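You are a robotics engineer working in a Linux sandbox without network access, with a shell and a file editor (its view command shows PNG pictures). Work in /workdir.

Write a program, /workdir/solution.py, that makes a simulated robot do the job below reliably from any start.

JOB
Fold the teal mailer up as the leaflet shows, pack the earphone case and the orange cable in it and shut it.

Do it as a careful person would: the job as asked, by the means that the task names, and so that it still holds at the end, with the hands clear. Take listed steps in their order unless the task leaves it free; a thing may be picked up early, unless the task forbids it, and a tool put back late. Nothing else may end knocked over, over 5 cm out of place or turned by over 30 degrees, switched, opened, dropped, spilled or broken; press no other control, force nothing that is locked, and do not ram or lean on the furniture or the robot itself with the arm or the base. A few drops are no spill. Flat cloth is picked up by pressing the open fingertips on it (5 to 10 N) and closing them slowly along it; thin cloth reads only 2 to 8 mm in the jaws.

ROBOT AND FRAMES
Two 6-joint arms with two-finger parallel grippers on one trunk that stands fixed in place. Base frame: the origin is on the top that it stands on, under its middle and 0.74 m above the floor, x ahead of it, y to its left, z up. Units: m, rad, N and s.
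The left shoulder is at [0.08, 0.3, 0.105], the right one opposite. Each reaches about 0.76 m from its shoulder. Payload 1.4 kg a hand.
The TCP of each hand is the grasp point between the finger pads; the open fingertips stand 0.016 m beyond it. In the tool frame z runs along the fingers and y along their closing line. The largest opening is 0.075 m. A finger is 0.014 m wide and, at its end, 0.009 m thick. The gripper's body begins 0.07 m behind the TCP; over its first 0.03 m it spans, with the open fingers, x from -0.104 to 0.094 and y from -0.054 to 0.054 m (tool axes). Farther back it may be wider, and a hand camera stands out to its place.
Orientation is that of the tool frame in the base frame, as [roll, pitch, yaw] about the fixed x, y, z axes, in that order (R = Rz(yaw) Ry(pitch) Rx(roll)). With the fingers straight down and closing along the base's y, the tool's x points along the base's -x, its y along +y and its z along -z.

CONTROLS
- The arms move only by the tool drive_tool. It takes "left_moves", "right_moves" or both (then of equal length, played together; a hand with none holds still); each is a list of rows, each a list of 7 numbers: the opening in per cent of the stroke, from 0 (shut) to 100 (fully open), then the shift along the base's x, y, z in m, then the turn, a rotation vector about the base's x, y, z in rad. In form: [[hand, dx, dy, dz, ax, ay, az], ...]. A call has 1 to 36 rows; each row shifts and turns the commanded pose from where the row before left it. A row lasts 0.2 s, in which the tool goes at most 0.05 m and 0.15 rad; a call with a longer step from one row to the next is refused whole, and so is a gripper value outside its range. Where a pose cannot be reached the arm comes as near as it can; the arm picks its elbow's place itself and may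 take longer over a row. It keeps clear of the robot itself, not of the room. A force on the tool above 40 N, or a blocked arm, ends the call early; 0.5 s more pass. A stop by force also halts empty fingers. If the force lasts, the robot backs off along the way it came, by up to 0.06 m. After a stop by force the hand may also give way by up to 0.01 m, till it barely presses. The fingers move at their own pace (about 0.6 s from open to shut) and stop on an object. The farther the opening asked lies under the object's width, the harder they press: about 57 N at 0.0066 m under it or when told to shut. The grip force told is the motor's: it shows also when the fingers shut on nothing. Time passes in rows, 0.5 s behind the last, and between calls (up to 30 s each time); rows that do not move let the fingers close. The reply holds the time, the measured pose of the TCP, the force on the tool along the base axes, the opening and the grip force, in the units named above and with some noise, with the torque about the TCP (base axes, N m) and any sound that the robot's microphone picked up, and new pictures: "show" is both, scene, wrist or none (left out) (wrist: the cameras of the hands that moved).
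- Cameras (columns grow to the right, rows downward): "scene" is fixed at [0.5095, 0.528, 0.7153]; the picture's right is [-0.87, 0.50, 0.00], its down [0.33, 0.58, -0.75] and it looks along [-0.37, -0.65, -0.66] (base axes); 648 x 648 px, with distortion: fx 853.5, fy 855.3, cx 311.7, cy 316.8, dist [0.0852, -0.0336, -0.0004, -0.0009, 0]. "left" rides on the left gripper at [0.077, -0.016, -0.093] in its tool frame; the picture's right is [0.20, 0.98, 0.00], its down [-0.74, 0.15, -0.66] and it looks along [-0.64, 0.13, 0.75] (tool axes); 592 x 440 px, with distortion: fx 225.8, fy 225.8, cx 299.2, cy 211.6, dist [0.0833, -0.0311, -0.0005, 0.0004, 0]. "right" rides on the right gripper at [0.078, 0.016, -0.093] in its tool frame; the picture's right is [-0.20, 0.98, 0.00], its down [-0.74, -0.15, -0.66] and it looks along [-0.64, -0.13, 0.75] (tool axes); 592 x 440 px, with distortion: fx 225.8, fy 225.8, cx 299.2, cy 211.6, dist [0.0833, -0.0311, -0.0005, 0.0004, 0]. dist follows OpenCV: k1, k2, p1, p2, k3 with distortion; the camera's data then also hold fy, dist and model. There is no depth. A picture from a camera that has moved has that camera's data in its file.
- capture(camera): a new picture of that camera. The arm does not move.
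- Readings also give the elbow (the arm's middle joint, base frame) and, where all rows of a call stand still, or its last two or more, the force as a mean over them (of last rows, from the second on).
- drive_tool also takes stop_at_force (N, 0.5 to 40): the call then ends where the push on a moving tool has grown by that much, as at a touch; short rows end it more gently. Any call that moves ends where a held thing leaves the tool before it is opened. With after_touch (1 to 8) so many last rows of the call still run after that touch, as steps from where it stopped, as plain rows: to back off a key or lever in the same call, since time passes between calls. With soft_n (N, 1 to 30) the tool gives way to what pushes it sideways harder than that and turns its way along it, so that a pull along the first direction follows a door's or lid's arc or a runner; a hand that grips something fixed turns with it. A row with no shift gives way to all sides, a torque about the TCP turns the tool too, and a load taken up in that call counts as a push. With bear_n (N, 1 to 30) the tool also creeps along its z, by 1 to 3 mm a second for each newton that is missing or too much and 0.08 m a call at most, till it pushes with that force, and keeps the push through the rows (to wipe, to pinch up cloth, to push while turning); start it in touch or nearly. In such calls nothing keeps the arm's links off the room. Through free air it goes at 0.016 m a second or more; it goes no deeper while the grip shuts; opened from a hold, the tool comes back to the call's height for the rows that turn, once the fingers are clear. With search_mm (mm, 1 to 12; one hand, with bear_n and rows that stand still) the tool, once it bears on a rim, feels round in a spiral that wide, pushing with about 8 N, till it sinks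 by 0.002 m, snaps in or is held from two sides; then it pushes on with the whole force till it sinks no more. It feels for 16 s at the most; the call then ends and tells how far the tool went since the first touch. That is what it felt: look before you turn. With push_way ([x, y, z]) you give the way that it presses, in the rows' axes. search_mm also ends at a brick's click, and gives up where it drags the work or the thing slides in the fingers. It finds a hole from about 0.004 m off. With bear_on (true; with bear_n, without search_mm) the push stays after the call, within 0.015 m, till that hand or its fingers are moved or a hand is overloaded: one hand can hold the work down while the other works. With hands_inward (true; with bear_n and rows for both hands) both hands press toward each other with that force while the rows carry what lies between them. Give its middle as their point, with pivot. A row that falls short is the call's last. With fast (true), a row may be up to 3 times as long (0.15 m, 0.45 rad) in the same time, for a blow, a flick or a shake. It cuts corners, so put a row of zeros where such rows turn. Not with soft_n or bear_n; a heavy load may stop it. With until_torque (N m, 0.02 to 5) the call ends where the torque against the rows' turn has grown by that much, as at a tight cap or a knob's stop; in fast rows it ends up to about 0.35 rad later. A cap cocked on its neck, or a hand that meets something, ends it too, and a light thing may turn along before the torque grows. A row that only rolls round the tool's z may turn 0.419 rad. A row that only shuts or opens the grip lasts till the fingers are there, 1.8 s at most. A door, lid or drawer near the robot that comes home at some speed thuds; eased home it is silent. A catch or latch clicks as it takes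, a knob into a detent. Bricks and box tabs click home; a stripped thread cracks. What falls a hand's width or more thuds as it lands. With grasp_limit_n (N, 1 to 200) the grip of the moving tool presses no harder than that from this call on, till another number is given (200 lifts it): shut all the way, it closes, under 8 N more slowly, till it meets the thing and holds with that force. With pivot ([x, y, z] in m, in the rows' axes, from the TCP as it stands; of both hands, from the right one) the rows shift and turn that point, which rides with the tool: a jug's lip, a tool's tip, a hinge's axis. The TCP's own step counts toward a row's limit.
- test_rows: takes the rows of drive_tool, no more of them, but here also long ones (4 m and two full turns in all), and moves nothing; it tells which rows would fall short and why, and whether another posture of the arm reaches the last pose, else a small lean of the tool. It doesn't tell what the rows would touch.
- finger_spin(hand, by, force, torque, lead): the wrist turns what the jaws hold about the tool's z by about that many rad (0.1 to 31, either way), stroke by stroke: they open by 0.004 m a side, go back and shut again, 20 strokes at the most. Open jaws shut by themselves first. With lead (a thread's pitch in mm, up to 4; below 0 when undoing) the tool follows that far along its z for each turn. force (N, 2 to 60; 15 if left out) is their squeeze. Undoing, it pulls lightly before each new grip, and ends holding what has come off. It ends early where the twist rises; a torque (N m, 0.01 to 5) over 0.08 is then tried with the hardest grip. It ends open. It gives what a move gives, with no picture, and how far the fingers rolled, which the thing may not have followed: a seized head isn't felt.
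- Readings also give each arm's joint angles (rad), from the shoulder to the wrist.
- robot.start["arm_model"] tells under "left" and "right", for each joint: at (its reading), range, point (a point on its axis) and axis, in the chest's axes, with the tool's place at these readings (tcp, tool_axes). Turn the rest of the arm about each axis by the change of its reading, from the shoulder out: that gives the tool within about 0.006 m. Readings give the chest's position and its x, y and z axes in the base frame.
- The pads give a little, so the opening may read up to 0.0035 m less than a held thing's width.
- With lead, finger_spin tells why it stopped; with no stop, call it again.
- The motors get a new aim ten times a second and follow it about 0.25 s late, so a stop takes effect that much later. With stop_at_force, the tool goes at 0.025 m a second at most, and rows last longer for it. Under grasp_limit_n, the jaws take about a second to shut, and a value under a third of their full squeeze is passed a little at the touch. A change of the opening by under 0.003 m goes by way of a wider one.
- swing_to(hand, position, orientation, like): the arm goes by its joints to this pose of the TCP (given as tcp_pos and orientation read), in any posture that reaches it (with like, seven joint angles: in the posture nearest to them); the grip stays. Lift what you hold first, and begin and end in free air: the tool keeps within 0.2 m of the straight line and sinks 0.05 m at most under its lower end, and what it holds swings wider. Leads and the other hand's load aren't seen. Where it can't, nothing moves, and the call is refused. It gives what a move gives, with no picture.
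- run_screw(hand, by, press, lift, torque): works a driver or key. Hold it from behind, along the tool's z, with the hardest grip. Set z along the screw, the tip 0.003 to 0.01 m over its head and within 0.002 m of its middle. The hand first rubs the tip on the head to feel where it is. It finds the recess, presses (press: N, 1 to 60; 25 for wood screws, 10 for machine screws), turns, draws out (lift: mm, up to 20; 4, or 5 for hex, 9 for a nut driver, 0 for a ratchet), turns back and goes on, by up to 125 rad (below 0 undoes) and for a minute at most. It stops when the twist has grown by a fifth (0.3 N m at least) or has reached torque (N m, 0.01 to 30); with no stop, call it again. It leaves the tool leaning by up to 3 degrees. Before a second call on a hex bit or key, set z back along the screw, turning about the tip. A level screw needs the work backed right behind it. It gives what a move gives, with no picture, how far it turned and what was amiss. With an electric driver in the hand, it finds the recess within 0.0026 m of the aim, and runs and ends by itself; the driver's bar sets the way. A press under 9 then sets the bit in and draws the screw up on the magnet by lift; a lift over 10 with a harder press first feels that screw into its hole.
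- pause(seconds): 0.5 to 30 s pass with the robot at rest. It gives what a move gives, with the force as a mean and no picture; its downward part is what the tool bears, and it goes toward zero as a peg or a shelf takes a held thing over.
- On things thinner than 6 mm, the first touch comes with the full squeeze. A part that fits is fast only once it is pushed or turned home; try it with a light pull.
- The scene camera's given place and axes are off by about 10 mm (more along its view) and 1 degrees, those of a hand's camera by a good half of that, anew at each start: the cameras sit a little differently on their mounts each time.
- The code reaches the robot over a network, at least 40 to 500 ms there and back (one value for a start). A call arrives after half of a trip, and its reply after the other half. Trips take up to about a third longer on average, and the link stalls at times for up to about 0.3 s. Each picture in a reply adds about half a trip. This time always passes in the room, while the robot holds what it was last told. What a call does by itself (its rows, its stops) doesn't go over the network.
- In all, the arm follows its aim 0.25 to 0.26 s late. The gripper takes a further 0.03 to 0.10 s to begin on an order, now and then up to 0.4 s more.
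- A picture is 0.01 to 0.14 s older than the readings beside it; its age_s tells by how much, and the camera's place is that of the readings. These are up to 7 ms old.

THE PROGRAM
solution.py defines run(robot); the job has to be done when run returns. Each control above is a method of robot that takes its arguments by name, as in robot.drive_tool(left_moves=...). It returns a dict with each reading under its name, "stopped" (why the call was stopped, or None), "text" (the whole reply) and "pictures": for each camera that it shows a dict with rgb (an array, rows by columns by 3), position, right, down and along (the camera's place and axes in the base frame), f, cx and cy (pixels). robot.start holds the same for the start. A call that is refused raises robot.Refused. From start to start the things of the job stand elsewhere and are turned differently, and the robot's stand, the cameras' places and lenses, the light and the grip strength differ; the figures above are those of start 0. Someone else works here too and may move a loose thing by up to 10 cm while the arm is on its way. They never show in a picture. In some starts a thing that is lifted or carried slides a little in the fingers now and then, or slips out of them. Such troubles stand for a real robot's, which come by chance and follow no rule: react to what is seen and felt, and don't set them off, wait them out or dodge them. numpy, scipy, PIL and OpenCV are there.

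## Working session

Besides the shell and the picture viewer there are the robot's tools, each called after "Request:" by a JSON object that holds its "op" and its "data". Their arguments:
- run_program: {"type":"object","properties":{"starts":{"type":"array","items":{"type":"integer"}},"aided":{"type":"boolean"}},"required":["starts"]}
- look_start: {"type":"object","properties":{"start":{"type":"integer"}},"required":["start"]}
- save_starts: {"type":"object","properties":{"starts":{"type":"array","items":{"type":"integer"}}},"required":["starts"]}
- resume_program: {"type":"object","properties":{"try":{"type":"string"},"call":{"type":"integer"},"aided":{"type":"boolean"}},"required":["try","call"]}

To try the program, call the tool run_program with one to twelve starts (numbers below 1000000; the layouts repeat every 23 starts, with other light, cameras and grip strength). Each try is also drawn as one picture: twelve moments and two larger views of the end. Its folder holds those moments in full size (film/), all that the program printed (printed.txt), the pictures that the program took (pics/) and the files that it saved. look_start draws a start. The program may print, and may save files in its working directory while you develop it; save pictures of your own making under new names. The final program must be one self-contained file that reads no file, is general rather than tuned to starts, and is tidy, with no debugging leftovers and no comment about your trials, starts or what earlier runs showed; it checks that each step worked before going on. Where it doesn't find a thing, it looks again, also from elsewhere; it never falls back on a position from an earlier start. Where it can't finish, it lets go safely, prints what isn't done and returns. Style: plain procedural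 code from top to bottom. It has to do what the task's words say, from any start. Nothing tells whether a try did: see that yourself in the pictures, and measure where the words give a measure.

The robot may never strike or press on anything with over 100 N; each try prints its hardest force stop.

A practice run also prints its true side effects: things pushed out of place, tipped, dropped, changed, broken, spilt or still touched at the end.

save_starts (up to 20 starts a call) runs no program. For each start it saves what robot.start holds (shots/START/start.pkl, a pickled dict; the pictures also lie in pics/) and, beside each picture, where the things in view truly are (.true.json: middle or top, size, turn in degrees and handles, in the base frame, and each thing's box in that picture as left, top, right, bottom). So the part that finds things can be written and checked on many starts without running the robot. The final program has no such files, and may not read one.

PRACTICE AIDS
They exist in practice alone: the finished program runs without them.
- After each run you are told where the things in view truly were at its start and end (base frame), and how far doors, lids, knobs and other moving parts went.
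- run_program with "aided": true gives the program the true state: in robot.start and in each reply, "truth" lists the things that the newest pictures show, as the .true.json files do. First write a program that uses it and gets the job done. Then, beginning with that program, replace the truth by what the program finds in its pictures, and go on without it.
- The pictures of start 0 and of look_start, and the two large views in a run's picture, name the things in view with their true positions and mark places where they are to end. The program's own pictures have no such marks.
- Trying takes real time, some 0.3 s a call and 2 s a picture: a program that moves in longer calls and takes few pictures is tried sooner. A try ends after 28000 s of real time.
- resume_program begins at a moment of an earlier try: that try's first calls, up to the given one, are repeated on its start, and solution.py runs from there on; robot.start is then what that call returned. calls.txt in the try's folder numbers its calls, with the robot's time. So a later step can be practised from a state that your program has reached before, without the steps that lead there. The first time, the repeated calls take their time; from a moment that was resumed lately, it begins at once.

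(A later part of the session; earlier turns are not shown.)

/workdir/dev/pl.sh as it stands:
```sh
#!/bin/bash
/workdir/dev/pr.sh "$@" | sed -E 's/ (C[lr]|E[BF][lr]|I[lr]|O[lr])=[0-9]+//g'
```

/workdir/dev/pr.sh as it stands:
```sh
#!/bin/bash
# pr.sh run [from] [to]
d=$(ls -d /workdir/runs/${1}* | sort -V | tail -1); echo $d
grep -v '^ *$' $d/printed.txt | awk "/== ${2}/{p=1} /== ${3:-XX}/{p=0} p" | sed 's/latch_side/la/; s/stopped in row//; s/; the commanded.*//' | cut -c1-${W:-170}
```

```bash
cd /workdir && for n in 105 108 111 110; do W=190 dev/pl.sh 101_start$n front setback | grep -v REACH | head -22; done
```

```text
/workdir/runs/101_start105
== front 85 t148
[86] raise_front:8 l(-17,-14,27) e(-3,2,2) w0 r(139,-53,21) e(1,-1,1) w0 | 367,32,4  L=1
[87] press_down:2 l(-19,-10,1) e(-5,6,-1) w0 | 367,32,4  
[88] raise_front:11 r(109,-39,-34) e(-2,-3,-6) w0 | 367,32,4  
   STOP  16 (left hand): the force on the tool passed its limit at 40 N (the readings are from after the
[90] raise_front:12 r(58,-49,-17) e(6,-20,-46) w0 | 335,30,-5  B=68 F=80
[91] push_home:4 r(59,-47,-18) e(11,-18,-39) w0 | 335,30,-5  
[93] raise_front:16 r(118,-17,93) e(-6,0,0) w0 | 335,30,-5  F=68
[94] raise_front:18 l(23,185,118) e(-5,7,-7) w74 r(77,-163,123) e(-3,-1,-2) w75 | 335,30,-5  
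[98] LOOK raise_front:20 335,30,-5 B=68 F=68 Wr=11 || off 1,0,0  [0.9]
Trouble in raising the front wall: the front wall has not come up
[99] withdraw:16 l(18,203,198) e(-3,4,-8) w74 | 335,30,-5  
[100] withdraw:16 r(74,-180,205) e(-4,0,-5) w75 | 335,30,-5  
[101] withdraw:19 l(14,217,191) e(-5,6,-7) w74 | 335,30,-5  
[102] withdraw:19 r(39,-209,202) e(-3,1,-3) w75 | 335,30,-5  
[103] withdraw:20 l(-100,261,135) e(-3,7,-5) w74 r(-51,-324,139) e(-2,1,-1) w75 | 335,30,-5  
[108] regroup:7 l(16,183,120) e(-5,11,-5) w74 r(17,-175,123) e(-6,-3,-2) w75 | 335,30,-5  
[112] LOOK regroup:8 335,30,-5 B=68 F=68 Wr=11 || off 0,0,0  [0.93]
[113] settle:7 l(18,181,119) e(-3,10,-6) w74 | 335,30,-5  
[114] settle:7 l(18,180,120) e(-4,8,-5) w74 | 335,30,-5  
[115] settle:7 r(19,-171,123) e(-4,1,-2) w75 | 335,30,-5  
/workdir/runs/101_start108
== front 85 t144
[86] raise_front:8 l(-16,-13,26) e(-1,1,1) w0 r(139,-51,20) e(1,-2,0) w0 | 373,25,5  L=1
[87] press_down:2 l(-15,-8,1) e(-1,6,-1) w0 | 373,25,5  
[88] raise_front:11 r(101,-37,-42) e(-9,-2,-14) w0 | 373,25,5  
   STOP  15 (left hand): the force on the tool passed its limit at 40 N (the readings are from after the
[90] raise_front:12 r(58,-43,0) e(18,-14,-30) w0 | 354,24,-5  B=66 F=83
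[91] push_home:4 r(59,-43,-1) e(24,-13,-22) w0 | 354,24,-5  
[93] raise_front:16 r(103,-15,96) e(-9,1,3) w0 | 353,24,-5  F=45
[94] raise_front:18 l(12,183,118) e(0,7,-7) w75 r(68,-159,133) e(-4,3,8) w74 | 353,24,-5  
[98] LOOK raise_front:20 353,24,-5 B=66 EBr=-2 F=44 Wr=10 || off 1,-1,0  [0.85]
Trouble in raising the front wall: the front wall has not come up
[99] withdraw:16 l(9,204,198) e(-1,6,-8) w75 | 353,24,-5  
[101] withdraw:16 r(70,-175,219) e(-2,1,-2) w74 | 353,24,-5  
[102] withdraw:19 l(8,214,194) e(0,5,-5) w75 | 353,24,-5  
[103] withdraw:19 r(40,-210,219) e(0,0,0) w74 | 353,24,-5  
[104] withdraw:20 l(-115,264,136) e(1,7,-4) w75 r(-66,-321,143) e(0,0,3) w74 | 353,24,-5  
[109] regroup:7 l(20,179,121) e(-4,8,-4) w75 r(19,-176,128) e(-3,-3,3) w74 | 353,24,-5  
[113] LOOK regroup:8 353,24,-5 B=66 EBr=-2 F=44 Wr=10 || off 1,0,0  [0.89]
[114] settle:7 l(24,178,119) e(0,7,-6) w75 | 353,24,-5  
[115] settle:7 l(22,176,121) e(-2,5,-4) w75 | 353,24,-5  
[116] settle:7 r(20,-173,127) e(-2,1,2) w74 | 353,24,-5  
/workdir/runs/101_start111
== front 86 t138
[87] raise_front:8 l(-16,-15,28) e(-2,-1,3) w0 r(136,-50,20) e(-1,1,0) w0 | 344,20,7  L=1
[88] press_down:2 l(-19,-10,0) e(-4,4,-2) w0 | 344,20,7  
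[89] raise_front:11 r(141,-22,-51) e(17,3,-23) w0 f26 | 333,20,1  B=70 F=-2
   STOP  1 (right hand): the force on the tool passed its limit at 40 N (the readings are from after the
[91] raise_front:12 r(12,-49,6) e(-16,-16,-23) w0 | 333,20,1  F=8
[92] push_home:4 r(13,-49,7) e(-11,-15,-14) w0 | 333,20,1  
[94] raise_front:16 r(119,-21,99) e(18,5,7) w0 | 333,20,1  
[95] raise_front:18 l(14,180,118) e(-3,7,-7) w75 r(57,-167,134) e(8,2,9) w75 | 333,20,1  
[99] LOOK raise_front:20 333,20,1 B=70 EBr=-5 F=7 Wr=9 || off 1,2,-1  [0.92]
Trouble in raising the front wall: the front wall has not come up
[100] withdraw:16 l(12,203,197) e(-2,7,-10) w75 | 333,20,1  
[104] withdraw:16 r(78,-172,189) e(20,13,-31) w75 | 333,20,1  
[105] withdraw:19 l(10,218,192) e(-2,7,-6) w75 | 333,20,1  
[111] withdraw:19 r(51,-195,188) e(0,0,0) w75 | 333,20,1  
[112] withdraw:20 l(-70,278,133) e(-2,7,-7) w75 r(-111,-314,138) e(-31,-5,-2) w75 | 333,20,1  
[117] regroup:7 l(22,180,120) e(-3,8,-5) w75 r(-9,-182,126) e(-29,-9,1) w75 | 333,20,1  
[121] LOOK regroup:8 333,20,1 B=70 EBr=-5 F=7 Wr=9 || off 1,1,-1  [0.92]
[122] settle:7 l(22,180,118) e(-3,8,-7) w75 | 333,20,1  
[123] settle:7 l(22,178,120) e(-3,6,-5) w75 | 333,20,1  
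[124] settle:7 r(-10,-181,124) e(-30,-9,-1) w75 | 333,20,1  
/workdir/runs/101_start110
== front 95 t183
[96] raise_front:8 l(-13,-14,25) e(1,0,0) w0 r(138,-51,20) e(0,0,0) w0 | 350,24,6  L=1
[97] press_down:2 l(-15,-9,-1) e(0,6,-3) w0 | 350,24,6  
[98] raise_front:11 r(140,-30,-20) e(22,-2,8) w0 | 345,25,2  
[99] raise_front:12 r(44,-45,-10) e(11,-17,-40) w0 | 336,22,-3  B=69 F=84
[100] push_home:4 r(59,-40,-11) e(30,-11,-32) w0 | 336,22,-3  F=82
[102] raise_front:16 r(107,-18,88) e(0,0,-5) w0 | 335,22,-3  F=46
[103] raise_front:18 l(9,177,124) e(2,0,-1) w75 r(63,-163,122) e(0,-1,-3) w75 | 336,22,-4  
[107] LOOK raise_front:20 336,22,-4 B=69 EBr=-4 EFr=-6 F=46 Wr=10 || off 1,0,1  [0.87]
Trouble in raising the front wall: the front wall has not come up
[108] withdraw:16 l(8,193,208) e(2,-1,-5) w75 | 336,22,-4  
[109] withdraw:16 r(81,-172,206) e(14,7,-4) w75 | 336,22,-4  
[110] withdraw:19 l(9,211,208) e(1,1,0) w75 | 336,22,-4  
[111] withdraw:19 r(53,-208,206) e(11,1,-1) w75 | 336,22,-4  
[112] withdraw:20 l(-93,263,140) e(2,1,0) w75 r(-54,-316,140) e(0,0,0) w75 | 336,22,-4  
[117] regroup:7 l(19,175,125) e(-1,3,0) w75 r(23,-173,125) e(-1,-1,0) w75 | 336,22,-4  
[121] LOOK regroup:8 336,22,-4 B=69 EBr=-4 EFr=-6 F=46 Wr=10 || off 0,0,0  [0.88]
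[122] raise_front:8 l(-14,-14,24) e(1,1,-1) w0 r(141,-50,22) e(2,-1,2) w0 | 336,22,-4  
[123] press_down:2 l(-16,-10,0) e(-1,5,-2) w0 | 336,22,-4  
[124] raise_front:11 r(113,-35,-27) e(2,-2,1) w0 | 336,22,-4  
[125] raise_front:12 r(19,-34,27) e(4,-1,-3) w0 | 336,21,-4  EFl=-18 EFr=-18 F=144
```

```bash
cd /workdir && for r in runs/100_* runs/101_*; do echo -n "$r  "; grep -E "^CAL" $r/printed.txt | tail -1 | grep -oE "edge [0-9.]+" | tr '\n' ' '; grep -E "raise_front:(8|11|12) " $r/printed.txt | head -3 | cut -c1-150 | sed -E 's/raise_front//; s/l\([^)]*\) e\([^)]*\) w0 //; s/\[[0-9]+\]//' | tr '\n' ' ' | cut -c1-230; echo; done; diff /tmp/src_100/d_steps.py src/d_steps.py | head -120
```

```text
runs/100_start100  edge 367.0  :8 r(139,-54,21) e(1,-4,1) w0 | 356,31,3  L=1  :11 r(114,-39,-25) e(4,-3,3) w0 | 356,32,3  F=0  :12 r(28,-37,27) e(12,-2,-2) w0 | 355,31,3  EFl=-14 EFr=-14 F=142 

runs/100_start101  edge 355.74  :8 r(138,-53,21) e(1,-3,1) w0 | 346,29,3  L=1  :11 r(120,-36,-24) e(10,-1,4) w0 | 345,29,3    :12 r(27,-35,26) e(11,-1,-3) w0 | 345,29,2  EFl=-14 EFr=-14 F=142 

runs/100_start102  edge 365.45000000000005  :8 r(139,-50,20) e(0,0,0) w0 | 358,26,5  L=1  :11 r(125,-35,-21) e(12,-2,7) w0 | 356,26,4    :12 r(13,-34,33) e(-5,2,3) w0 | 356,26,4  EFl=-18 EFr=-18 F=144 

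runs/100_start103  edge 357.04  :8 r(141,-49,21) e(3,0,1) w0 | 344,29,4  L=1  :11 r(113,-37,-27) e(3,-2,1) w0 | 344,30,4    :12 r(27,-35,27) e(11,0,-3) w0 | 343,30,4  EFl=-14 EFr=-14 F=142 

runs/100_start92  edge 359.8  :8 r(141,-53,21) e(3,-2,1) w0 | 350,27,4  L=4  :11 r(120,-36,-24) e(10,-1,4) w0 | 350,27,4    :12 r(26,-37,26) e(11,-3,-4) w0 | 350,27,4  EFl=-14 EFr=-14 F=142 

runs/100_start93  edge 363.85999999999996  :8 r(139,-52,21) e(1,-1,1) w0 | 354,38,2  L=1  :11 r(113,-37,-27) e(3,0,1) w0 | 354,38,2    :12 r(25,-37,25) e(10,-1,-4) w0 | 354,38,2  EFl=-15 EFr=-15 F=143 

runs/100_start94  edge 363.86  :8 r(136,-51,21) e(-1,0,1) w0 | 360,31,5    :11 r(113,-38,-26) e(3,-2,2) w0 | 360,31,5    :12 r(25,-37,26) e(10,-2,-3) w0 | 359,31,5  EFl=-14 EFr=-14 F=142 

runs/100_start95  edge 364.1  :8 r(141,-54,22) e(2,-3,2) w0 | 360,28,4  L=1  :11 r(123,-35,-21) e(12,-1,7) w0 | 360,28,3    :12 r(20,-35,30) e(4,0,0) w0 | 359,28,3  EFl=-18 EFr=-18 F=144 

runs/100_start96  edge 373.52  :8 r(138,-50,20) e(0,-1,0) w0 | 371,24,4    :11 r(114,-36,-30) e(4,-1,-2) w0 | 371,24,4    :12 r(28,-32,26) e(12,3,-3) w0 | 370,24,3  EFl=-14 EFr=-14 F=142 

runs/100_start97  edge 354.45  :8 r(139,-55,24) e(0,-4,4) w0 | 345,28,5  L=1  :11 r(129,-34,-19) e(18,0,9) w0 | 345,28,4    :12 r(25,-36,27) e(8,-1,-3) w0 | 344,28,4  EFl=-15 EFr=-15 F=143 

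runs/100_start98  edge 357.62  :8 r(140,-52,21) e(2,-1,1) w0 | 354,28,5  L=1  :11 r(125,-33,-22) e(14,0,6) w0 | 353,27,4  F=-2  :12 r(18,-33,30) e(2,1,0) w0 | 353,27,4  EFl=-18 EFr=-18 F=144 

runs/100_start99  edge 366.08000000000004  :8 r(138,-51,20) e(0,0,0) w0 | 353,26,5  L=2  :11 r(117,-36,-24) e(7,0,4) w0 | 353,26,5    :12 r(22,-36,27) e(8,-1,-3) w0 | 353,26,5  EFl=-16 EFr=-16 F=143 

runs/101_start104  edge 363.86  :8 r(139,-52,21) e(1,-1,1) w0 | 352,34,4  L=1  :11 r(112,-36,-27) e(2,-1,1) w0 | 352,34,4    :12 r(27,-36,27) e(12,-1,-2) w0 | 352,34,4  EFl=-15 EFr=-15 F=142 

runs/101_start105  edge 373.26  :8 r(139,-53,21) e(1,-1,1) w0 | 367,32,4  L=1  :11 r(109,-39,-34) e(-2,-3,-6) w0 | 367,32,4    :12 r(58,-49,-17) e(6,-20,-46) w0 | 335,30,-5  B=68 F=80 

runs/101_start106  edge 363.725  :8 r(140,-52,20) e(1,-2,0) w0 | 349,26,3  L=4  :11 r(114,-37,-28) e(3,-2,0) w0 | 349,26,3    :12 r(25,-38,27) e(10,-2,-3) w0 | 349,26,3  EFl=-16 EFr=-16 F=143 

runs/101_start107  edge 366.20000000000005  :8 r(141,-51,22) e(2,-2,2) w0 | 359,33,3  L=1  :11 r(115,-36,-26) e(4,-1,2) w0 | 359,33,3    :12 r(24,-37,25) e(9,-2,-4) w0 | 359,33,3  EFl=-16 EFr=-16 F=143 

runs/101_start108  edge 377.0  :8 r(139,-51,20) e(1,-2,0) w0 | 373,25,5  L=1  :11 r(101,-37,-42) e(-9,-2,-14) w0 | 373,25,5    :12 r(58,-43,0) e(18,-14,-30) w0 | 354,24,-5  B=66 F=83 

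runs/101_start109  edge 325.3 
runs/101_start110  edge 357.64000000000004  :8 r(138,-51,20) e(0,0,0) w0 | 350,24,6  L=1  :11 r(140,-30,-20) e(22,-2,8) w0 | 345,25,2    :12 r(44,-45,-10) e(11,-17,-40) w0 | 336,22,-3  B=69 F=84 

runs/101_start111  edge 347.96  :8 r(136,-50,20) e(-1,1,0) w0 | 344,20,7  L=1  :11 r(141,-22,-51) e(17,3,-23) w0 f26 | 333,20,1  B=70 F=-2  :12 r(12,-49,6) e(-16,-16,-23) w0 | 333,20,1  F=8 

runs/101_start112  edge 373.0  :8 r(138,-53,21) e(0,-3,1) w0 | 368,28,4  L=1  :11 r(106,-38,-34) e(-4,-3,-6) w0 | 368,28,4    :12 r(35,-38,21) e(16,-5,-9) w0 | 365,27,2  B=70 EFl=-9 EFr=-9 F=139 

runs/101_start113  edge 359.3  :8 r(138,-51,21) e(1,0,1) w0 | 356,28,6  L=1  :11 r(115,-35,-29) e(4,-1,-1) w0 | 355,28,5    :12 r(24,-35,26) e(9,0,-4) w0 | 355,28,5  EFl=-15 EFr=-15 F=142 

runs/101_start114  edge 365.0  :8 r(137,-52,22) e(-1,0,2) w0 | 354,28,5  L=1  :11 r(113,-37,-26) e(3,-1,2) w0 | 354,28,5    :12 r(24,-36,27) e(10,-1,-3) w0 | 354,28,5  EFl=-15 EFr=-15 F=142 

runs/101_start132  edge 324.52000000000004 
14c14
<     return goal(s, (260, 290 * s, 140), lean(90 * s, 5, -70 * s), OPEN)
---
>     return goal(s, (260, s * max(290, 260 + s * S['place'][1]), 140), lean(90 * s, 5, -70 * s), OPEN)
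257c257
<     put_down(1, (232, 295), turn(Z, against - 80 - heading) @ rotation)
---
>     put_down(1, (228, 305), turn(Z, against - 80 - heading) @ rotation)
262,263c262,263
< def drag(target):
<     """Take the blank by the rims of its front ears and slide it."""
---
> def drag(route):
>     """Take the blank by the rims of its front ears and slide it from place to place."""
270c270
<         return at(s, (82, v, max(floors[s] - np.interp(past, (28, 45), (2.5, 7)), -12)), tilts[s])
---
>         return at(s, (82, v, max(floors[s] - np.interp(past, (38, 54), (2.5, 7)), -12)), tilts[s])
286c286,287
<         carry(target + 0.04 * (target - S['place']) * X, lambda: both(skimming, 132))
---
>         for target in route:
>             carry(target + 0.04 * (target - S['place']) * X, lambda: both(skimming, 132))
291,294c292,299
< def bring_to_edge(least_x=0):
<     """Lay the blank so that its front wall sticks out over the table's edge."""
<     x = max(S['edge'] - 17, least_x)
<     target = np.array([x, 32, np.interp(x, (290, 325), (10, 0))])  # near the robot, a turn gives the right hand room
---
> def way_to_edge():
>     """The places by which the blank comes to lie with its front wall over the table's edge. On a
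>     short table the tuck flap has to lie beside the mast's foot, and the side flap to get round the case."""
>     x = S['edge']
>     return np.array([(x - 17, 32, 0)] if x > 344 else [(x + 12, 32, 0), (x + 12, 138, 0), (x - 12, 138, 0)])
> 
> 
> def bring_to(route):
296c301
<         if (np.abs(S['place'] - target) < (6, 14, 3.5)).all():
---
>         if (np.abs(S['place'] - route[-1]) < (6, 14, 3.5)).all():
298c303
<         drag(target)
---
>         drag(route if S['place'][1] < 110 else route[-1:])
303c308
<     bring_to_edge()
---
>     bring_to(way_to_edge()[:1])
336,337c341
<         u = min(8, max(ledge - 22, ledge / 2 - 28))
<         return at(1, (u, 60 + (8 - u) / 3, z), lean(88 - (8 - u) / 6, 54, 0), push=(0, 0, -force))
---
>         return at(1, (min(8, ledge - 22), 60, z), lean(88, 54, 0), push=(0, 0, -force))
339c343
<     bring_to_edge(347 if S['edge'] < 344 else 0)  # the tuck flap has to be clear of the mast's foot
---
>     bring_to(way_to_edge())
360c364
<     bring_to_edge()
---
>     bring_to(way_to_edge())
504c508
<         return at(s, (12, v, z), lean(90, 58, 0))
---
>         return at(s, (2, v, z), lean(90, 58, 0))
514c518
<     move(finger(245, 50), lasting(slow(finger(245, 15) | tipped(10), 12), 8), slow(finger(200, 15), 12))
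---
>     move(finger(245, 50), lasting(slow(finger(245, 15) | tipped(10), 12), 8), slow(finger(198, 15), 12))
516c520
<     for step in (lift(25, 6, 34, 16, 58, 5, 0), lift(45, 8, 32, 10, 58, 10, 1), lift(65, 10, 34, 7, 60, 14, 1)):
---
>     for step in (lift(25, 6, 37, 16, 58, 5, 0), lift(45, 8, 33, 10, 58, 10, 1), lift(65, 10, 34, 7, 60, 14, 1)):
```

```bash
cd /workdir && cat dev/mk.py dev/shim.py; ls dev/*.py /tmp/*.py | tr '\n' ' '
```

```text
#!/usr/bin/env python3
"""mk.py [truth] [last=stage] [from=run:stage] [skip=a,b]"""
import sys,glob,pickle,base64,zlib
A=dict((a.split('=')+[1])[:2] for a in sys.argv[1:])
src=''.join(open(f).read() for f in sorted(glob.glob('/workdir/src/[a-y]_*.py')))+open('/workdir/dev/truth.py').read()+open('/workdir/dev/shim.py').read()
res=None
if 'exp' in A: src+=open('/workdir/dev/'+A['exp']+'.py').read()
if 'from' in A:
    r,st=A['from'].split(':'); blobs=[]
    for d in sum((sorted(glob.glob(f'/workdir/runs/{x}*')) for x in r.split(',')),[]):
        s=pickle.load(open(d+'/snaps.pkl','rb'))
        if st in s: blobs.append(s[st]); print(d.split('/')[-1],s[st][2],end='; ')
    res=base64.b64encode(zlib.compress(pickle.dumps(blobs))).decode()
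src+=f"\nTRUTH={'truth' in A}\nLAST={A.get('last')!r}\nSKIP={A.get('skip','').split(',')!r}\nPICS={A.get('pics','').split(',')!r}\nRESUME={res!r}\n"
compile(src,'solution.py','exec'); open('/workdir/solution.py','w').write(src); print('built',src.count('\n'))

# ======== development shim ========
import sys, pickle, copy, base64, traceback, time, zlib
np.set_printoptions(precision=1, suppress=True, linewidth=200)
DEV = dict(n=0, truth=None, looks=[], snaps={}, shift=None, log=[])
def _state(): return copy.deepcopy({k: v for k, v in S.items() if k not in ('robot', 'views', 'reply', 'edge_views')})
class Spy:
    def __init__(o, r): o.r = r; o.start = r.start; o.Refused = r.Refused
    def __getattr__(o, name):
        def f(**k):
            out = getattr(o.r, name)(**k); DEV['n'] += 1
            if out.get('truth'): DEV['truth'] = out['truth']
            if out.get('stopped'): print('   STOP', out['stopped'][:110])
            if name != 'test_rows':
                for l in out['text'].split('\n'):
                    if 'out of reach' in l: print('   REACH', l[:5], l.split('can:')[1][:130])
            if out.get('heard'): print('   HEARD', out['heard'])
            return out
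        return f
def _true():
    if not DEV['truth']: return None, np.full(len(KEYS), np.nan), {}
    p, a, by = true_state(DEV['truth'])
    if p is not None and DEV['shift'] is not None:
        p = np.r_[carried(DEV['shift'][0], np.r_[p[:2], 0])[:2], p[2] + DEV['shift'][1]]
    return p, a, by
def _where():
    f = sys._getframe(2)
    return f'{f.f_code.co_name}:{f.f_lineno - f.f_code.co_firstlineno}'
def _I(x): return ','.join(str(int(round(k))) for k in x)
def _report(tag, hands):
    p, a, by = _true(); inv = np.linalg.inv(mailer_frame(S['place'] if p is None else p)); t = ''
    for s in hands:
        tips = fingertips(s); e = inv[:3, :3] @ (tips[:3, 3] - S['goal'][s][0][:3, 3])
        if tag.startswith('insist'): e = inv[:3, :3] @ (tips[:3, 3] - sys._getframe(2).f_locals['step'][s][0][:3, 3])
        t += f" {NAME[s][0]}({_I(carried(inv, tips[:3, 3]))}) e({_I(e)}) w{read_width(s):.0f}"
        F = np.linalg.norm(S['reply'][NAME[s] + '_wrist_force']); t += f' f{F:.0f}' if F > 24 else ''
    m = by.get('teal mailer', {})
    if 'latch' in tag and hands: t += ' t%.0f g%.0f sum%.1f' % (-hands[0] * np.degrees(np.arcsin((inv @ fingertips(hands[0]))[2, 1])), S['reply'][NAME[hands[0]] + '_grasp_force'], sum(a[index(k, hands[0])] for k in ('outer', 'top', 'inner')))
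    print(f"[{DEV['n']}] {tag}{t} |", '' if p is None else _I(p), 'tilt%d' % m['tilt'] if m.get('tilt') else '', _changed(a))
def _changed(a):
    last = DEV.setdefault('shown', np.zeros(len(KEYS))); new = np.abs(a - last) >= 1.5; last[new] = a[new]
    return ' '.join(f'{n}={x:.0f}' for n, x, k in sorted(zip(SHORT, a, new)) if k)
_move, _look, _calibrate, _spot = move, look, calibrate, spot
def move(*steps, **k):
    tag = _where()
    try: _move(*steps, **k)
    finally: _report(tag, [s for s in (1, -1) if any(s in w for w in steps)])
    if tag in PICS:
        take(1, -1, 0); DEV['log'][-1]['tag'] = 'pic ' + tag
def _keep(views): return [{k: (np.clip(np.dstack(x) - 6, 0, 255).astype(np.uint8) if k == 'rgb' else x) for k, x in v.items() if k not in ('teal', 'hidden')} for v in views]
_take = take
def take(*sides):
    wait(0.5); out = []; DEV['raw'] = []
    for s in sides:
        pic = S['robot'].capture(camera=NAME[s])['pictures'][NAME[s]]; out.append(make_view(s, pic))
        DEV['raw'].append((s, {**pic, 'rgb': cv2.imencode('.png', pic['rgb'])[1]}))
    DEV['log'].append(dict(n=DEV['n'], raw=DEV['raw'], reply={k: v for k, v in S['reply'].items() if k not in ('pictures', 'truth')}, state=_state(), true=_true(), tag=_where()))
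    return out
def look(*args, **k):
    tag = _where(); i = len(DEV['log']); t0 = time.process_time()
    DEV['q'] = out = []
    try: _look(*args, **k)
    except Trouble: print('LOOK FAILED', tag, out); raise
    finally: DEV['log'][i].update(look=(args, k), tag=tag)
    p, a, by = _true()
    if p is None: print(f"[{DEV['n']}] LOOK {tag}", _I(S['place']), show_angles(S['angles']), out); return out
    if TRUTH:
        S['place'] = p; S['angles'] = np.where(np.isnan(a), S['angles'], a)
        print(f"[{DEV['n']}] LOOK {tag}", _I(p), show_angles(S['angles']))
    else:
        print(f"[{DEV['n']}] LOOK {tag}", _I(p), show_angles(a), '|| off', _I(S['place'] - p), show_angles(S['angles'] - a, 8), out)
    return out
_fit = fit
def fit(*a, **k):
    out = _fit(*a, **k)
    if k.get('learn'): print('FIT %.2f' % out)
    return out
def calibrate(*a):
    try: _calibrate(*a)
    finally:
        DEV['shift'] = None; p = _true()[0]
        if p is not None: DEV['shift'] = (mailer_frame(S['place']) @ np.linalg.inv(mailer_frame(p)), S['place'][2] - p[2])
        print('CAL', S['place'], p, 'edge', S.get('edge'), S['errors'][1][:6], S['errors'][-1][:6], S['errors'][0][6:])
def spot(thing, views):
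    out = _spot(thing, views); t = _true()[2].get(thing)
    print('   SPOT', thing, out, t and (_I(carried(DEV['shift'][0], np.array(t['centre']) * 1000)), round(t['yaw'] + DEV['shift'][1])))
    return out
NAMES = 'find park edge lift back front setback earsL earsR sideL sideR centre case cable lid end'.split()
_attempt, _run, _begin, _judge = attempt, run, begin, judge
def judge(*a):
    DEV['q'].append(round(float(_judge(*a)), 2)); return DEV['q'][-1]
DEV['q'] = []
class Done(Exception): pass
def _snap(name): DEV['snaps'][name] = (name, _state() | {'joints0': np.array(S['reply']['left_joint angles'])}, DEV['n'], DEV['shift'], S['reply']['t'])
def attempt(*step):
    name = NAMES[JOB.index(step)]
    if JOB.index(step) < DEV['first'] or name in SKIP: return True
    _snap(name)
    if DEV.get('done'): raise Done
    print('==', name, DEV['n'], 't%.0f' % S['reply']['t']); DEV['done'] = name == LAST
    return _attempt(*step)
def begin(spy):
    DEV['first'] = 0
    if RESUME:
        blobs = pickle.loads(zlib.decompress(base64.b64decode(RESUME)))
        name, st, n, shift, _ = min(blobs, key=lambda b: abs(b[4] - spy.start['t']) + np.abs(b[1]['joints0'] - np.array(spy.start.get('left_joint angles'))).sum())
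        S.update(clicks=0, latched=set(), adrift=set(), edge_views=[]); S['left edge'] = 335; S.update(st); S.update(robot=spy, reply=spy.start, views=[]); DEV.update(n=n, shift=shift, first=NAMES.index(name))
    else: _begin(spy)
def run(robot):
    DEV['truth'] = robot.start.get('truth')
    try: _run(Spy(robot))
    except Done: pass
    except Exception: print('FAILED', traceback.format_exc()[-600:])
    p, a, by = _true(); print('END', DEV['n'], 't%.0f' % S['reply']['t'], p, show_angles(a))
    pickle.dump(DEV['log'], open('looks.pkl', 'wb')); pickle.dump(DEV['snaps'], open('snaps.pkl', 'wb'))
    print(' ' * 3000)
/tmp/b_keep.py /tmp/b_new.py /tmp/c.py /tmp/c1.py /tmp/c2.py /tmp/c3.py /tmp/c4.py /tmp/coll.py /tmp/coll2.py /tmp/coll3.py /tmp/e.py /tmp/e1.py /tmp/e2.py /tmp/e3.py /tmp/f1.py /tmp/f10.py /tmp/f2.py /tmp/f3.py /tmp/f4.py /tmp/f5.py /tmp/f6.py /tmp/f7.py /tmp/f8.py /tmp/f9.py /tmp/jump.py /tmp/k.py /tmp/lay.py /tmp/pk.py /tmp/s1.py /tmp/s2.py /tmp/t.py /tmp/t1.py /tmp/t2.py /tmp/t3.py /tmp/t4.py /tmp/t5.py /tmp/v.py /tmp/v2.py dev/chk.py dev/clear.py dev/crop.py dev/dry.py dev/e1.py dev/e2.py dev/e3.py dev/e4.py dev/e5.py dev/e6.py dev/e7.py dev/e8.py dev/e9.py dev/ed.py dev/ev.py dev/feas.py dev/fitcol.py dev/fitcol2.py dev/fitcol3.py dev/geo.py dev/geo0.py dev/lib.py dev/m.py dev/mk.py dev/off.py dev/p1.py dev/p10.py dev/p2.py dev/p3.py dev/p4.py dev/p5.py dev/p6.py dev/p7.py dev/p8.py dev/p9.py dev/rect.py dev/sheet.py dev/shim.py dev/tl.py dev/top.py dev/truth.py dev/v0.py dev/x1.py dev/x2.py 
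```

```bash
cd /workdir && cat dev/feas.py dev/clear.py /tmp/f9.py; cat src/e_close.py
```

```text
"""feasibility of a stage as a function of the mailer's place"""
exec(open('/workdir/dev/off.py').read()); exec(open('/workdir/dev/clear.py').read())
import copy
REC={}
def move(*steps,speed=40,**o):
    f=sys._getframe(1)
    while f.f_code.co_name in ('press_down','push_home','carry','insist','<lambda>'): f=f.f_back
    tag=f'{f.f_code.co_name}:{f.f_lineno-f.f_code.co_firstlineno}'
    for step in steps:
        for s in (1,-1):
            if s not in step: continue
            a=S['goal'][s][0]; n=max(1,int(np.linalg.norm(turn_between(a,step[s][0]))/0.5+np.linalg.norm((a-step[s][0])[:3,3])/80))
            for sh in np.arange(1,n+1)/n:
                g=blend(a,step[s][0],sh); q=S['posture'][s]=inverse(s,g,S['posture'][s]); tips=forward(s,q)[0]
                _,tw,_=forward(s,q); F=step[s][2]; tq=tw@np.r_[F,np.cross(tips[:3,3],F)]/1000
                c=clearance(s,q+tq/STIFFNESS-joint_errors(s)); e=np.linalg.norm(tips[:3,3]-g[:3,3]); an=np.degrees(np.linalg.norm(turn_between(tips,g)))
                r=REC.setdefault((tag,s),[999,0,0]); r[0]=min(r[0],c)
                if sh==1: r[1]=max(r[1],e); r[2]=max(r[2],an)
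            S['goal'][s]=step[s]
def fingertips(s): return S['goal'][s][0]
def wait(x): pass
def settle(): pass
def take(*a): return []
def take_stock(s): pass
def read_width(s): return 9
def look(side=0,**k):
    for n,d in k.items():
        for s in [side] if side else [1,-1]: S['angles'][index(n,s)]=d
def require(c,w): pass
def holds(*a): return True
def state(run,stage):
    snaps=pickle.load(open(run_dir(run)+'/snaps.pkl','rb')); S.clear(); S.update(clicks=0,latched=set(),adrift=set()); S.update(copy.deepcopy(snaps[stage][1])); REC.clear()
def worst(lim=12,ang=6):
    return ' '.join(f"{t}{NAME[s][0]}({r[0]:.0f},{r[1]:.0f},{r[2]:.0f})" for (t,s),r in REC.items() if r[0]<lim or r[1]>1.5 or r[2]>ang)
def summary(): 
    v=np.array(list(REC.values())); return v[:,0].min(),v[:,1].max(),v[:,2].max()
from scipy.spatial import ConvexHull
def hand_gap(s,tips,width,panels):
    fr=folded(S['angles'],S['place'])[0]; ks=[index(*p) for p in panels]
    P=np.r_[carried(fr[RIM_PANEL],RIM)[np.isin(RIM_PANEL,ks)],carried(fr[SPOT_PANEL],SPOTS)[np.isin(SPOT_PANEL,ks)]]
    P=carried(np.linalg.inv(tips),P)
    finger=np.array([(7,0,-1),(7,4,-1),(-7,0,-1),(-7,4,-1),(8,12,-28),(10,0,-84),(10,20,-84),(-62,0,-84),(-62,20,-84)])
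    parts=[(finger+[0,width/2,0])*[1,side,1] for side in (1,-1)]+[CUBE*[36,54,20]+[-18,0,-105],CUBE*[55,20,22]+[45,-16*s,-125],CUBE*[32,32,45]+[0,0,-140]]
    return min((P@h[:,:3].T+h[:,3]).max(1).min() for h in (ConvexHull(p).equations for p in parts))
def along(s,steps,panels,n=5):
    out=[]
    for step in steps:
        a=S['goal'][s][0]; r=[999,999,0]
        for sh in np.arange(1,n+1)/n:
            g=blend(a,step[s][0],sh); q=S['posture'][s]=inverse(s,g,S['posture'][s]); tips=forward(s,q)[0]
            r=[min(r[0],clearance(s,q-joint_errors(s))),min(r[1],hand_gap(s,tips,step[s][1],panels)),max(r[2],np.degrees(np.linalg.norm(turn_between(tips,g))))]
        S['goal'][s]=step[s]; out.append('(%d,%d,%d)'%tuple(r))
    return ' '.join(out)
_CX=pickle.load(open('/workdir/dev/coll.pkl','rb'))
def _seg(P,a,b):
    d=b-a; t=np.clip(((P-a)*d).sum(-1)/(d*d).sum(-1),0,1); return np.linalg.norm(P-a-t[...,None]*d,axis=-1)
def clearance(s,q):
    tips,_,links=forward(s,q); m=np.diag([1,s,1,1.]); T=m@tips@m; H=carried(links,S['arm'][s]['points'])*[1,s,1]
    x=_CX; C=x[:-6].reshape(-1,4); h,r2,r3,r4,r5,cx=x[-6:]
    P=np.r_[C[:,:3]@T[:3,:3].T+T[:3,3],H[4:6]]; R=np.r_[C[:,3],r4,r5]
    d=np.r_[_seg(P,np.array([cx,300,-50.]),np.array([cx,300,h]))-R,_seg(P,H[1],H[2])-R-r2,_seg(P,np.zeros(3),np.array([0,0,800.]))-R-r3]
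    return -4*np.log(np.exp(-np.clip(d,-200,400)/4).sum())
exec(open('/workdir/dev/feas.py').read())
def bring_to(r): pass
def calibrate(p,v): move(*p)
for P in eval(sys.argv[1]):
    state('092_start25','back'); S['views']=[]; S['edge']=326; S['errors']={s:np.zeros(12) for s in NAME}; S['place']=np.array(P,float)
    c=carried(mailer_frame(P),np.array([(-285,-58,0),(-280,-71,0),(-268,-76,0),(-285,0,0),(-285,-30,0),(-240,-77,0)],float))
    print(P,'tuck-mast %.0f'%np.linalg.norm(c[:,:2],axis=1).min())
    move(both(watch))
    for fn in (calibrate_at_edge,lift_lid,raise_back,raise_front,set_back,lambda:grip_front(-1)):
        REC.clear(); fn(); w=worst(14,9)
        if w: print('    ',w)


# ---------------------------------------------------------------- packing

def overshoot(thing, seen):
    """How far the thing reaches out of the space that the wings and the tuck flap leave in the box."""
    corners = (CUBE * SIZES[thing] / 2) @ turn(Z, seen[2]).T + [*seen[:2], 0]
    return (np.abs(in_mailer(corners)[:, :2] - [-4, 0]) - [54, 79]).max()


def in_box(s, u, v, share, z, width=0):
    """The hand on its way down to (u, v); toward the back wall it leans, to keep off the lid."""
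    return at(s, (4 + share * (u - 4), v, z), turn(Y, share * np.interp(u, (-26, 13), (13, -2))) @ lean(90, 0, -90), width)


def lower(s, u, v, width):
    move(in_box(s, u, v, 0.5, 50, width), in_box(s, u, v, 0.85, 28, width), slow(in_box(s, u, v, 1, 6, width), 8), speed=15)


def lift_out(s, u, v, width, grip):
    move(lasting(in_box(s, u, v, 1, 6, width), 5), in_box(s, u, v, 0.85, 30, width), in_box(s, u, v, 0.5, 50, width),
         in_box(s, u, v, 0.2, 90, width), speed=15, grasp_limit_n=grip)


def fetch(thing, seen):
    """Bring the thing from the table to over the box; returns the hand that has it."""
    s = 1 if seen[1] > S['place'][1] else -1
    move(aside(-s), aside(s))
    seen, _, rotation = pick_up(thing, s, [(0, -50 * s)])
    try:
        move(at(s, (0, 250, 75), lean(90, 0, -80)) | watch(-s), speed=30)
        look()
        check_hold(thing, s)
        move(at(s, (4, 190, 90), lean(90, 0, -90)) | aside(-s), peer(s, 0), speed=30)
    except Trouble:
        if holds(thing, s):
            move(at(s, (0, 250, 90), lean(90, 0, -80)), speed=20)
            put_down(s, seen, rotation)
        raise
    return s


def pack(thing, u, v):
    """Lay the thing on the mailer's bottom, its length along v."""
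    S['views'] = []
    seen = find(thing)
    if overshoot(thing, seen) > 25:
        s = fetch(thing, seen)
    else:
        s, (u_now, v_now, _) = 1, in_mailer([*seen[:2], 0])
        move(watch(s), peer(s))
        if overshoot(thing, seen) < 0:
            return move(watch(s))
        lower(s, np.clip(u_now, -30, 22), np.clip(v_now, 0, 35), 50)
        lift_out(s, np.clip(u_now, -30, 22), np.clip(v_now, 0, 35), 0, 30)
    check_hold(thing, s)
    width = read_width(s) + 8
    move(in_box(s, u, v, 0.2, 90))
    lower(s, u, v, 0)
    lift_out(s, u, v, width, 200)
    move(peer(s))
    S['views'] = take(s)
    seen = spot(thing, S['views'])
    move(both(watch))
    look()
    require(seen is not None and overshoot(thing, seen) < 4, f'the {thing} does not lie well in the box')


# ---------------------------------------------------------------- the lid

def on_lid(up, v, off=-1.5, lid=0):
    return on('lid', -119.2 - up, v, off, back=88, lid=lid)[0]


def crease(moment, degrees, arm):
    """The force that bends a fresh crease, which yields at this moment (N m)."""
    return 1000 * moment * np.interp(degrees, (-5, 12, 45, 90, 150), (0, 0.9, 1, 1.2, 1.5)) / arm


def lid_grip(s, push=(0, 0, 0), width=0, v=62, up=42, ahead=0):
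    return sideways(s, on_lid(up, v) + ahead * X, width, push=push)


def wing_grip(s, push=(0, 0, 0), width=0):
    return sideways(s, on_lid(44, 58, -3), width, tilt=70, push=push)


def holding(s, push=(0, 0, 0)):
    """A step in which the shut hand stays where it is and pushes."""
    return {s: (S['goal'][s][0], 0, mailer_frame(S['place'])[:3, :3] @ push)}


def grip_lid(s):
    """Come from the side with the lid and its wing between the jaws, and set the lid upright in shutting them."""
    rims = [on('wing', -176, v, back=angle('back'), lid=angle('lid'), wing=angle('wing', s))[0] for v in (82, 135)]
    ahead = np.mean(rims, 0)[0] - on_lid(57, 0)[0]
    move(lid_grip(s, width=OPEN, v=165, up=75, ahead=ahead), slow(lid_grip(s, width=OPEN, ahead=ahead), 20),
         *shutting(lambda width: lid_grip(s, width=width, ahead=ahead * width / 50)))
    require(read_width(s) > 1.2, 'the lid is not in the jaws')


def release_lid(s):
    move(*[lid_grip(s, width=width) for width in (8, 16, 26, 40)], lid_grip(s, width=40, v=165, up=75))


def fold_wing(s, hold):
    """Fold the wing onto the lid and pinch it there, while the other hand holds the lid."""
    def fold(degrees, arm=38, up=54, off=3, load=1):
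        point, way = on('wing', -119.2 - up, 82 + arm, off, back=88, wing=degrees)
        push = way * crease(0.09, degrees, arm) * load
        point = point + (6 * push[0] - 1.5 * push[1]) * X
        thick = np.interp(degrees, (70, 110), (9, 0))
        width = np.clip(point[0] - thick - on_lid(up, 0, 0)[0] + min(22, (150 - degrees) * 0.6), 0, OPEN)
        return (sideways(s, point, width, width / 2 + thick, 0, np.interp(degrees, (75, 135), (61, 70)), push=push)
                | hold(-s, push * [-1, 1, 0]))

    move(sideways(s, (-85, 170, 130), 0, 9), fold(-20, off=10))
    move(fold(0), fold(12), fold(30), speed=10)
    for step in (fold(50), fold(70), fold(90), fold(110, 36, 52), fold(130, 33, 49, load=0.4)):
        move(step, speed=10)
    move(*[wing_grip(s, width=width) | hold(-s) for width in (24, 16, 11, 7, 4, 0, 0)], speed=12)


def release_wing(s):
    def behind(width, v, up=42):
        return sideways(s, on_lid(up, v, 0), width, 2 - width / 2, 0, np.interp(v, (60, 110), (70, 60)))

    move(behind(12, 58), behind(25, 61), behind(40, 67), behind(52, 80), behind(55, 105, 48), behind(55, 160, 75), speed=20)


def break_tuck(s):
    """Push the tuck flap over, while the other hand holds the lid; returns whether it has stayed bent."""
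    def fold(degrees):
        point, way = on('tuck', -275, 5, np.interp(degrees, (0, 90), (1, 4)), back=88, lid=2, tuck=degrees)
        push = way * crease(0.22, degrees, 42)
        return sideways(s, point + push[0] * X, 0, 9, -10, push=push) | holding(-s, push * [-1, 0, 0])

    def far_enough():
        return fingertips(s)[2, 3] < 178

    take_stock(-s)
    rest = holding(-s)
    move(sideways(s, (-82, 160, 205), 0, 9, -10), sideways(s, (-82, 5, 218), 0, 9, -10))
    insist(*map(fold, (0, 10, 20, 30, 38, 46, 54, 62, 70, 78, 86, 94, 100)), until=far_enough)
    went = far_enough()
    move(sideways(s, (-28, 8, 202), 0, 9, -10) | rest, sideways(s, (-48, 15, 222), 0, 9, -10),
         sideways(s, (-50, 30, 235), 0, 9, -10), speed=12)
    move(sideways(s, (-40, 170, 200), OPEN), profile(s))
    look(tuck=40)
    return angle('tuck') > (25 if went else 35)


def corner(s, lid, tuck, push, slack=0, arm=34):
    """The front pad's edge lies on the tuck flap and the rear pad's, but for the slack, on the lid."""
    front = on('tuck', -229 - arm, 5, back=88, lid=lid, tuck=tuck)[0]
    behind, inward = on('lid', -195, 5, back=88, lid=lid)
    across, _, up = turn(Y, lid - 36).T
    width = min(OPEN, (front - behind) @ inward / (across @ inward) + slack)
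    return sideways(s, front + 6 * up, width, width / 2, lid - 36, push=push)


def take_corner(s):
    """Press the tuck flap down until the jaws have the lid's corner between them."""
    def fold(degrees, slack=18, arm=42):
        return corner(s, 2, degrees, -Z * np.interp(degrees, (45, 100), (0, 5)), slack, arm)

    move(sideways(s, (-40, 170, 205), 60, 30, -20), sideways(s, (-45, 30, 238), 60, 30, -34), fold(25))
    insist(*map(fold, (45, 58, 70, 82, 92, 101)), fold(103, 10, 39), fold(104, 2, 36))
    move(lasting(corner(s, 2, 106, -7 * Z), 3))
    release_wing(-s)
    move(lasting(corner(s, 2, 114, -6 * Z), 4) | profile(-s))
    look(tuck=112, wing=103, lid=8)
    require(angle('tuck') > 98, 'the tuck flap is not held in')
    require(min(angle('wing', 1), angle('wing', -1)) > 80, 'a wing of the lid stands out')


def profile(s):
    """A pose from which the hand's camera sees the lid and its tuck flap edge on."""
    return sideways(s, (15, 170, 150), OPEN, tilt=55)


def shut_lid(s):
    """Swing the lid down with the tuck flap held in, bearing down on it so that the box stays put."""
    def swing(lid):
        forward, _, outward = turn(Y, lid - 2).T
        return lasting(corner(s, lid, 114, forward - np.interp(lid, (15, 45, 70), (5.5, 3, 2)) * outward), 2)

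    def press(lid, up, width, roll, force):
        return sideways(s, on_lid(up, 5, 4, lid), width, -width / 2 - 2, roll, push=(0, 0, -force))

    for lid in (8, 16, 26, 36, 46, 54, 62, 69, 76):
        move(swing(lid), speed=12)
    look(lid=76, tuck=100)
    move(lasting(press(77, 76, 52, 25, 3), 4))
    move(lasting(press(80, 70, 56, 5, 3), 3), lasting(press(85, 66, 58, -8, 4), 3))
    move(press(92, 64, 60, -15, 8), speed=8)
    wait(8)
    move(slow(sideways(s, (7, 5, 78), 60, -32, -15), 10), sideways(s, (20, 12, 150), 60, -32, tilt=50))
    move(both(watch))
    look(lid=94, tuck=86)


def lid_is_shut():
    return angle('lid') > 84 and angle('tuck') > 68 and min(angle('wing', 1), angle('wing', -1)) > 55


def hold_lid():
    require(angle('lid') < 25, 'the lid does not stand open')
    grip_lid(-1)
    check_unmoved()
    carry(working_place(), lambda: lid_grip(-1) | profile(1))
    look()


def fold_wings():
    fold_wing(1, lid_grip)
    release_lid(-1)
    fold_wing(-1, wing_grip)
    release_wing(1)
    move(profile(1))
    S['angles'][index('wing', -1)] = 170
    look(side=1, wing=100)
    require(angle('wing') > 75, "the lid's wing stands out")


def close_lid():
    if not lid_is_shut():
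        hold_lid()
        fold_wings()
        require(any(break_tuck(1) for _ in range(3)), 'the tuck flap does not bend')
        take_corner(1)
        shut_lid(1)
    require(lid_is_shut(), 'the lid is not down with its flaps inside')
```

```bash
cd /workdir && W=190 dev/pl.sh 101_start107 lid | grep -v REACH | tail -48 | head -36; W=190 dev/pl.sh 101_start105 lid | grep -v REACH | grep -B14 -A6 Trouble; cat /tmp/v.py; cat dev/x2.py
```

```text
[460] shut_lid:14 l(29,9,76) e(-5,4,-2) w60 | 288,4,2  
[462] shut_lid:16 l(48,14,146) e(-2,1,-4) w60 | 288,3,2  
[463] shut_lid:17 l(22,172,123) e(1,-2,-2) w75 r(20,-171,126) e(1,0,1) w75 | 288,3,2  
[467] LOOK shut_lid:18 288,3,2 B=89 F=84 L=94 T=85 Wl=103 || off 0,0,0 Cl=-11 L=-11 [0.81]
Trouble in shutting the lid: the lid is not down with its flaps inside
[468] withdraw:16 l(22,189,207) e(0,-1,-4) w75 | 288,3,2  
[469] withdraw:16 r(20,-187,210) e(0,1,-3) w75 | 288,3,2  
[470] withdraw:19 l(23,211,206) e(1,1,-1) w75 | 288,3,2  
[471] withdraw:19 r(19,-210,211) e(0,1,1) w75 | 288,3,2  
[472] withdraw:20 l(-20,289,139) e(0,1,-1) w75 r(-35,-292,141) e(0,0,1) w75 | 288,3,2  
[477] regroup:7 l(21,176,123) e(-1,4,-2) w75 r(21,-175,126) e(-1,-3,1) w75 | 288,3,2  
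[481] LOOK regroup:8 287,3,1 B=93 F=85 L=84 T=88 Wl=100 Wr=69 [0.78]
[482] settle:7 l(23,174,123) e(1,2,-2) w75 |   
[483] settle:7 l(22,173,122) e(0,1,-3) w75 |   
[484] settle:7 r(23,-171,125) e(0,0,0) w75 |   
[485] settle:7 r(23,-173,125) e(1,-1,0) w75 |   
Trouble in shutting the lid: the lid does not stand open
[486] withdraw:16 l(22,189,209) e(0,-2,-1) w75 |   
[487] withdraw:16 r(23,-188,210) e(0,1,-2) w75 |   
[488] withdraw:19 l(23,210,210) e(1,0,1) w75 |   
[489] withdraw:19 r(22,-209,211) e(-1,1,1) w75 |   
[490] withdraw:20 l(-19,288,142) e(1,0,2) w75 r(-35,-293,142) e(0,0,2) w75 |   
[495] regroup:7 l(22,175,125) e(0,3,0) w75 r(22,-173,126) e(0,-1,1) w75 | 288,3,2  
[499] LOOK regroup:8 287,3,1 B=94 F=85 L=84 T=89 Wl=100 Wr=27 [0.79]
Trouble in shutting the lid: the lid does not stand open
[500] withdraw:16 l(21,189,211) e(0,-2,-2) w75 |   
[501] withdraw:16 r(23,-186,212) e(0,2,-1) w75 |   
[502] withdraw:19 l(23,209,213) e(1,-1,2) w75 |   
[503] withdraw:19 r(24,-209,213) e(1,1,1) w75 |   
[504] withdraw:20 l(-21,288,142) e(-1,0,2) w75 r(-35,-290,142) e(-1,2,2) w75 |   
[509] regroup:7 l(21,174,125) e(-1,3,0) w75 r(20,-173,125) e(-2,-1,0) w75 | 288,3,2  
[513] LOOK regroup:8 287,3,1 B=93 F=85 L=84 T=96 Wl=100 Wr=28 [0.79]
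Trouble in shutting the lid: the lid does not stand open
[514] withdraw:16 l(20,189,211) e(-1,-1,-2) w75 |   
[515] withdraw:16 r(19,-187,212) e(-2,2,-1) w75 |   
[516] withdraw:19 l(22,210,213) e(1,0,1) w75 |   
[495] shut_lid:10 l(-5,3,138) e(6,0,-5) w40 | 299,1,-1  L=25
[496] shut_lid:10 l(9,4,129) e(6,1,-5) w40 | 298,1,-1  L=36
[497] shut_lid:10 l(21,3,114) e(-2,2,-8) w40 | 290,3,-1  L=48
[498] shut_lid:10 l(29,4,102) e(-6,5,-9) w40 | 285,5,-1  L=57
[499] shut_lid:10 l(32,3,88) e(-9,4,-11) w40 | 284,5,-1  L=66
[500] shut_lid:10 l(35,4,80) e(-10,4,-10) w40 | 284,5,-1  L=72
[501] shut_lid:10 l(38,3,82) e(-9,3,4) w39 | 284,5,-1  T=111
[505] LOOK shut_lid:11 284,5,-1 B=91 F=85 L=71 T=111 Wl=103 Wr=103 || off 1,-1,0  [0.8]
[506] shut_lid:12 l(31,4,76) e(-8,0,-1) w52 | 284,5,-1  F=83
[507] shut_lid:13 l(29,7,70) e(-8,4,-12) w58 | 285,6,-1  L=92 T=88
[508] shut_lid:14 l(30,6,73) e(-7,3,-5) w60 | 284,6,-2  
[510] shut_lid:16 l(43,16,137) e(-8,5,-13) w60 | 285,6,-2  
[511] shut_lid:17 l(14,173,113) e(-4,2,-12) w75 r(25,-173,125) e(-1,1,0) w75 | 285,6,-2  
[515] LOOK shut_lid:18 285,6,-2 B=91 F=84 L=91 T=88 || off 1,0,0 L=-8 [0.72]
Trouble in shutting the lid: the lid is not down with its flaps inside
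[516] withdraw:16 l(12,193,186) e(-4,4,-15) w75 | 285,6,-2  
[517] withdraw:16 r(24,-188,210) e(-2,2,-3) w75 | 285,6,-2  
[518] withdraw:19 l(8,214,173) e(-4,4,-14) w75 | 285,6,-2  
[519] withdraw:19 r(24,-209,210) e(0,1,0) w75 | 285,6,-2  
[520] withdraw:20 l(-40,288,130) e(-6,5,-10) w75 r(-16,-297,141) e(0,0,1) w75 | 285,6,-2  
[525] regroup:7 l(15,180,114) e(-7,8,-11) w75 r(17,-175,125) e(-5,-3,0) w75 |   
exec(open('/workdir/dev/off.py').read())
L=load(sys.argv[1]); ims=[]
for n in map(int,sys.argv[2].split(',')):
    l=min(L,key=lambda l:abs(l['n']-n)); print(l['n'],l['tag'])
    v=restore(l)
    p,a=true_of(l)
    for w in v:
        im=plain(w)
        ims.append(crop(w,im,p,a,60) if w['side']==0 else im)
sheet(ims)

def sample_poses():
    rng = np.random.default_rng(1); data = []
    _move(both(aside))
    for s in (1, -1):
        q0 = S['posture'][s]
        for it in range(330):
            rows, last, q, qs = [], S['sent'][s], q0, []
            p = np.array([rng.uniform(130, 330), s * rng.uniform(40, 420), rng.uniform(0, 130)]); tw, tl, yw = rng.uniform(30, 170), rng.uniform(0, 68), rng.uniform(-100, 30)
            for k in range(7):
                pose = frame(lean(s * tw, tl, s * yw), p)
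                q = inverse(s, pose, q); asked = command(s, q, np.zeros(3))
                rows.append([100., *map(float, (asked[:3, 3] - last[:3, 3]) / 1000), *map(float, turn_between(last, asked))]); last = asked; qs.append(q - joint_errors(s))
                p = np.clip(p + rng.normal(0, 18, 3), [110, -450, 0], [400, 450, 200]); tw += rng.normal(0, 10); tl = np.clip(tl + rng.normal(0, 6), 0, 70); yw += rng.normal(0, 10)
            try: t = S['robot'].test_rows(**{NAME[s] + '_moves': rows})['text']
            except Exception as e: t = 'ERR ' + str(e)
            data.append((s, qs, t))
            if it < 4: print(t)
    pickle.dump(data, open('samples.pkl', 'wb'))
JOB[2] = ('x', sample_poses)
```

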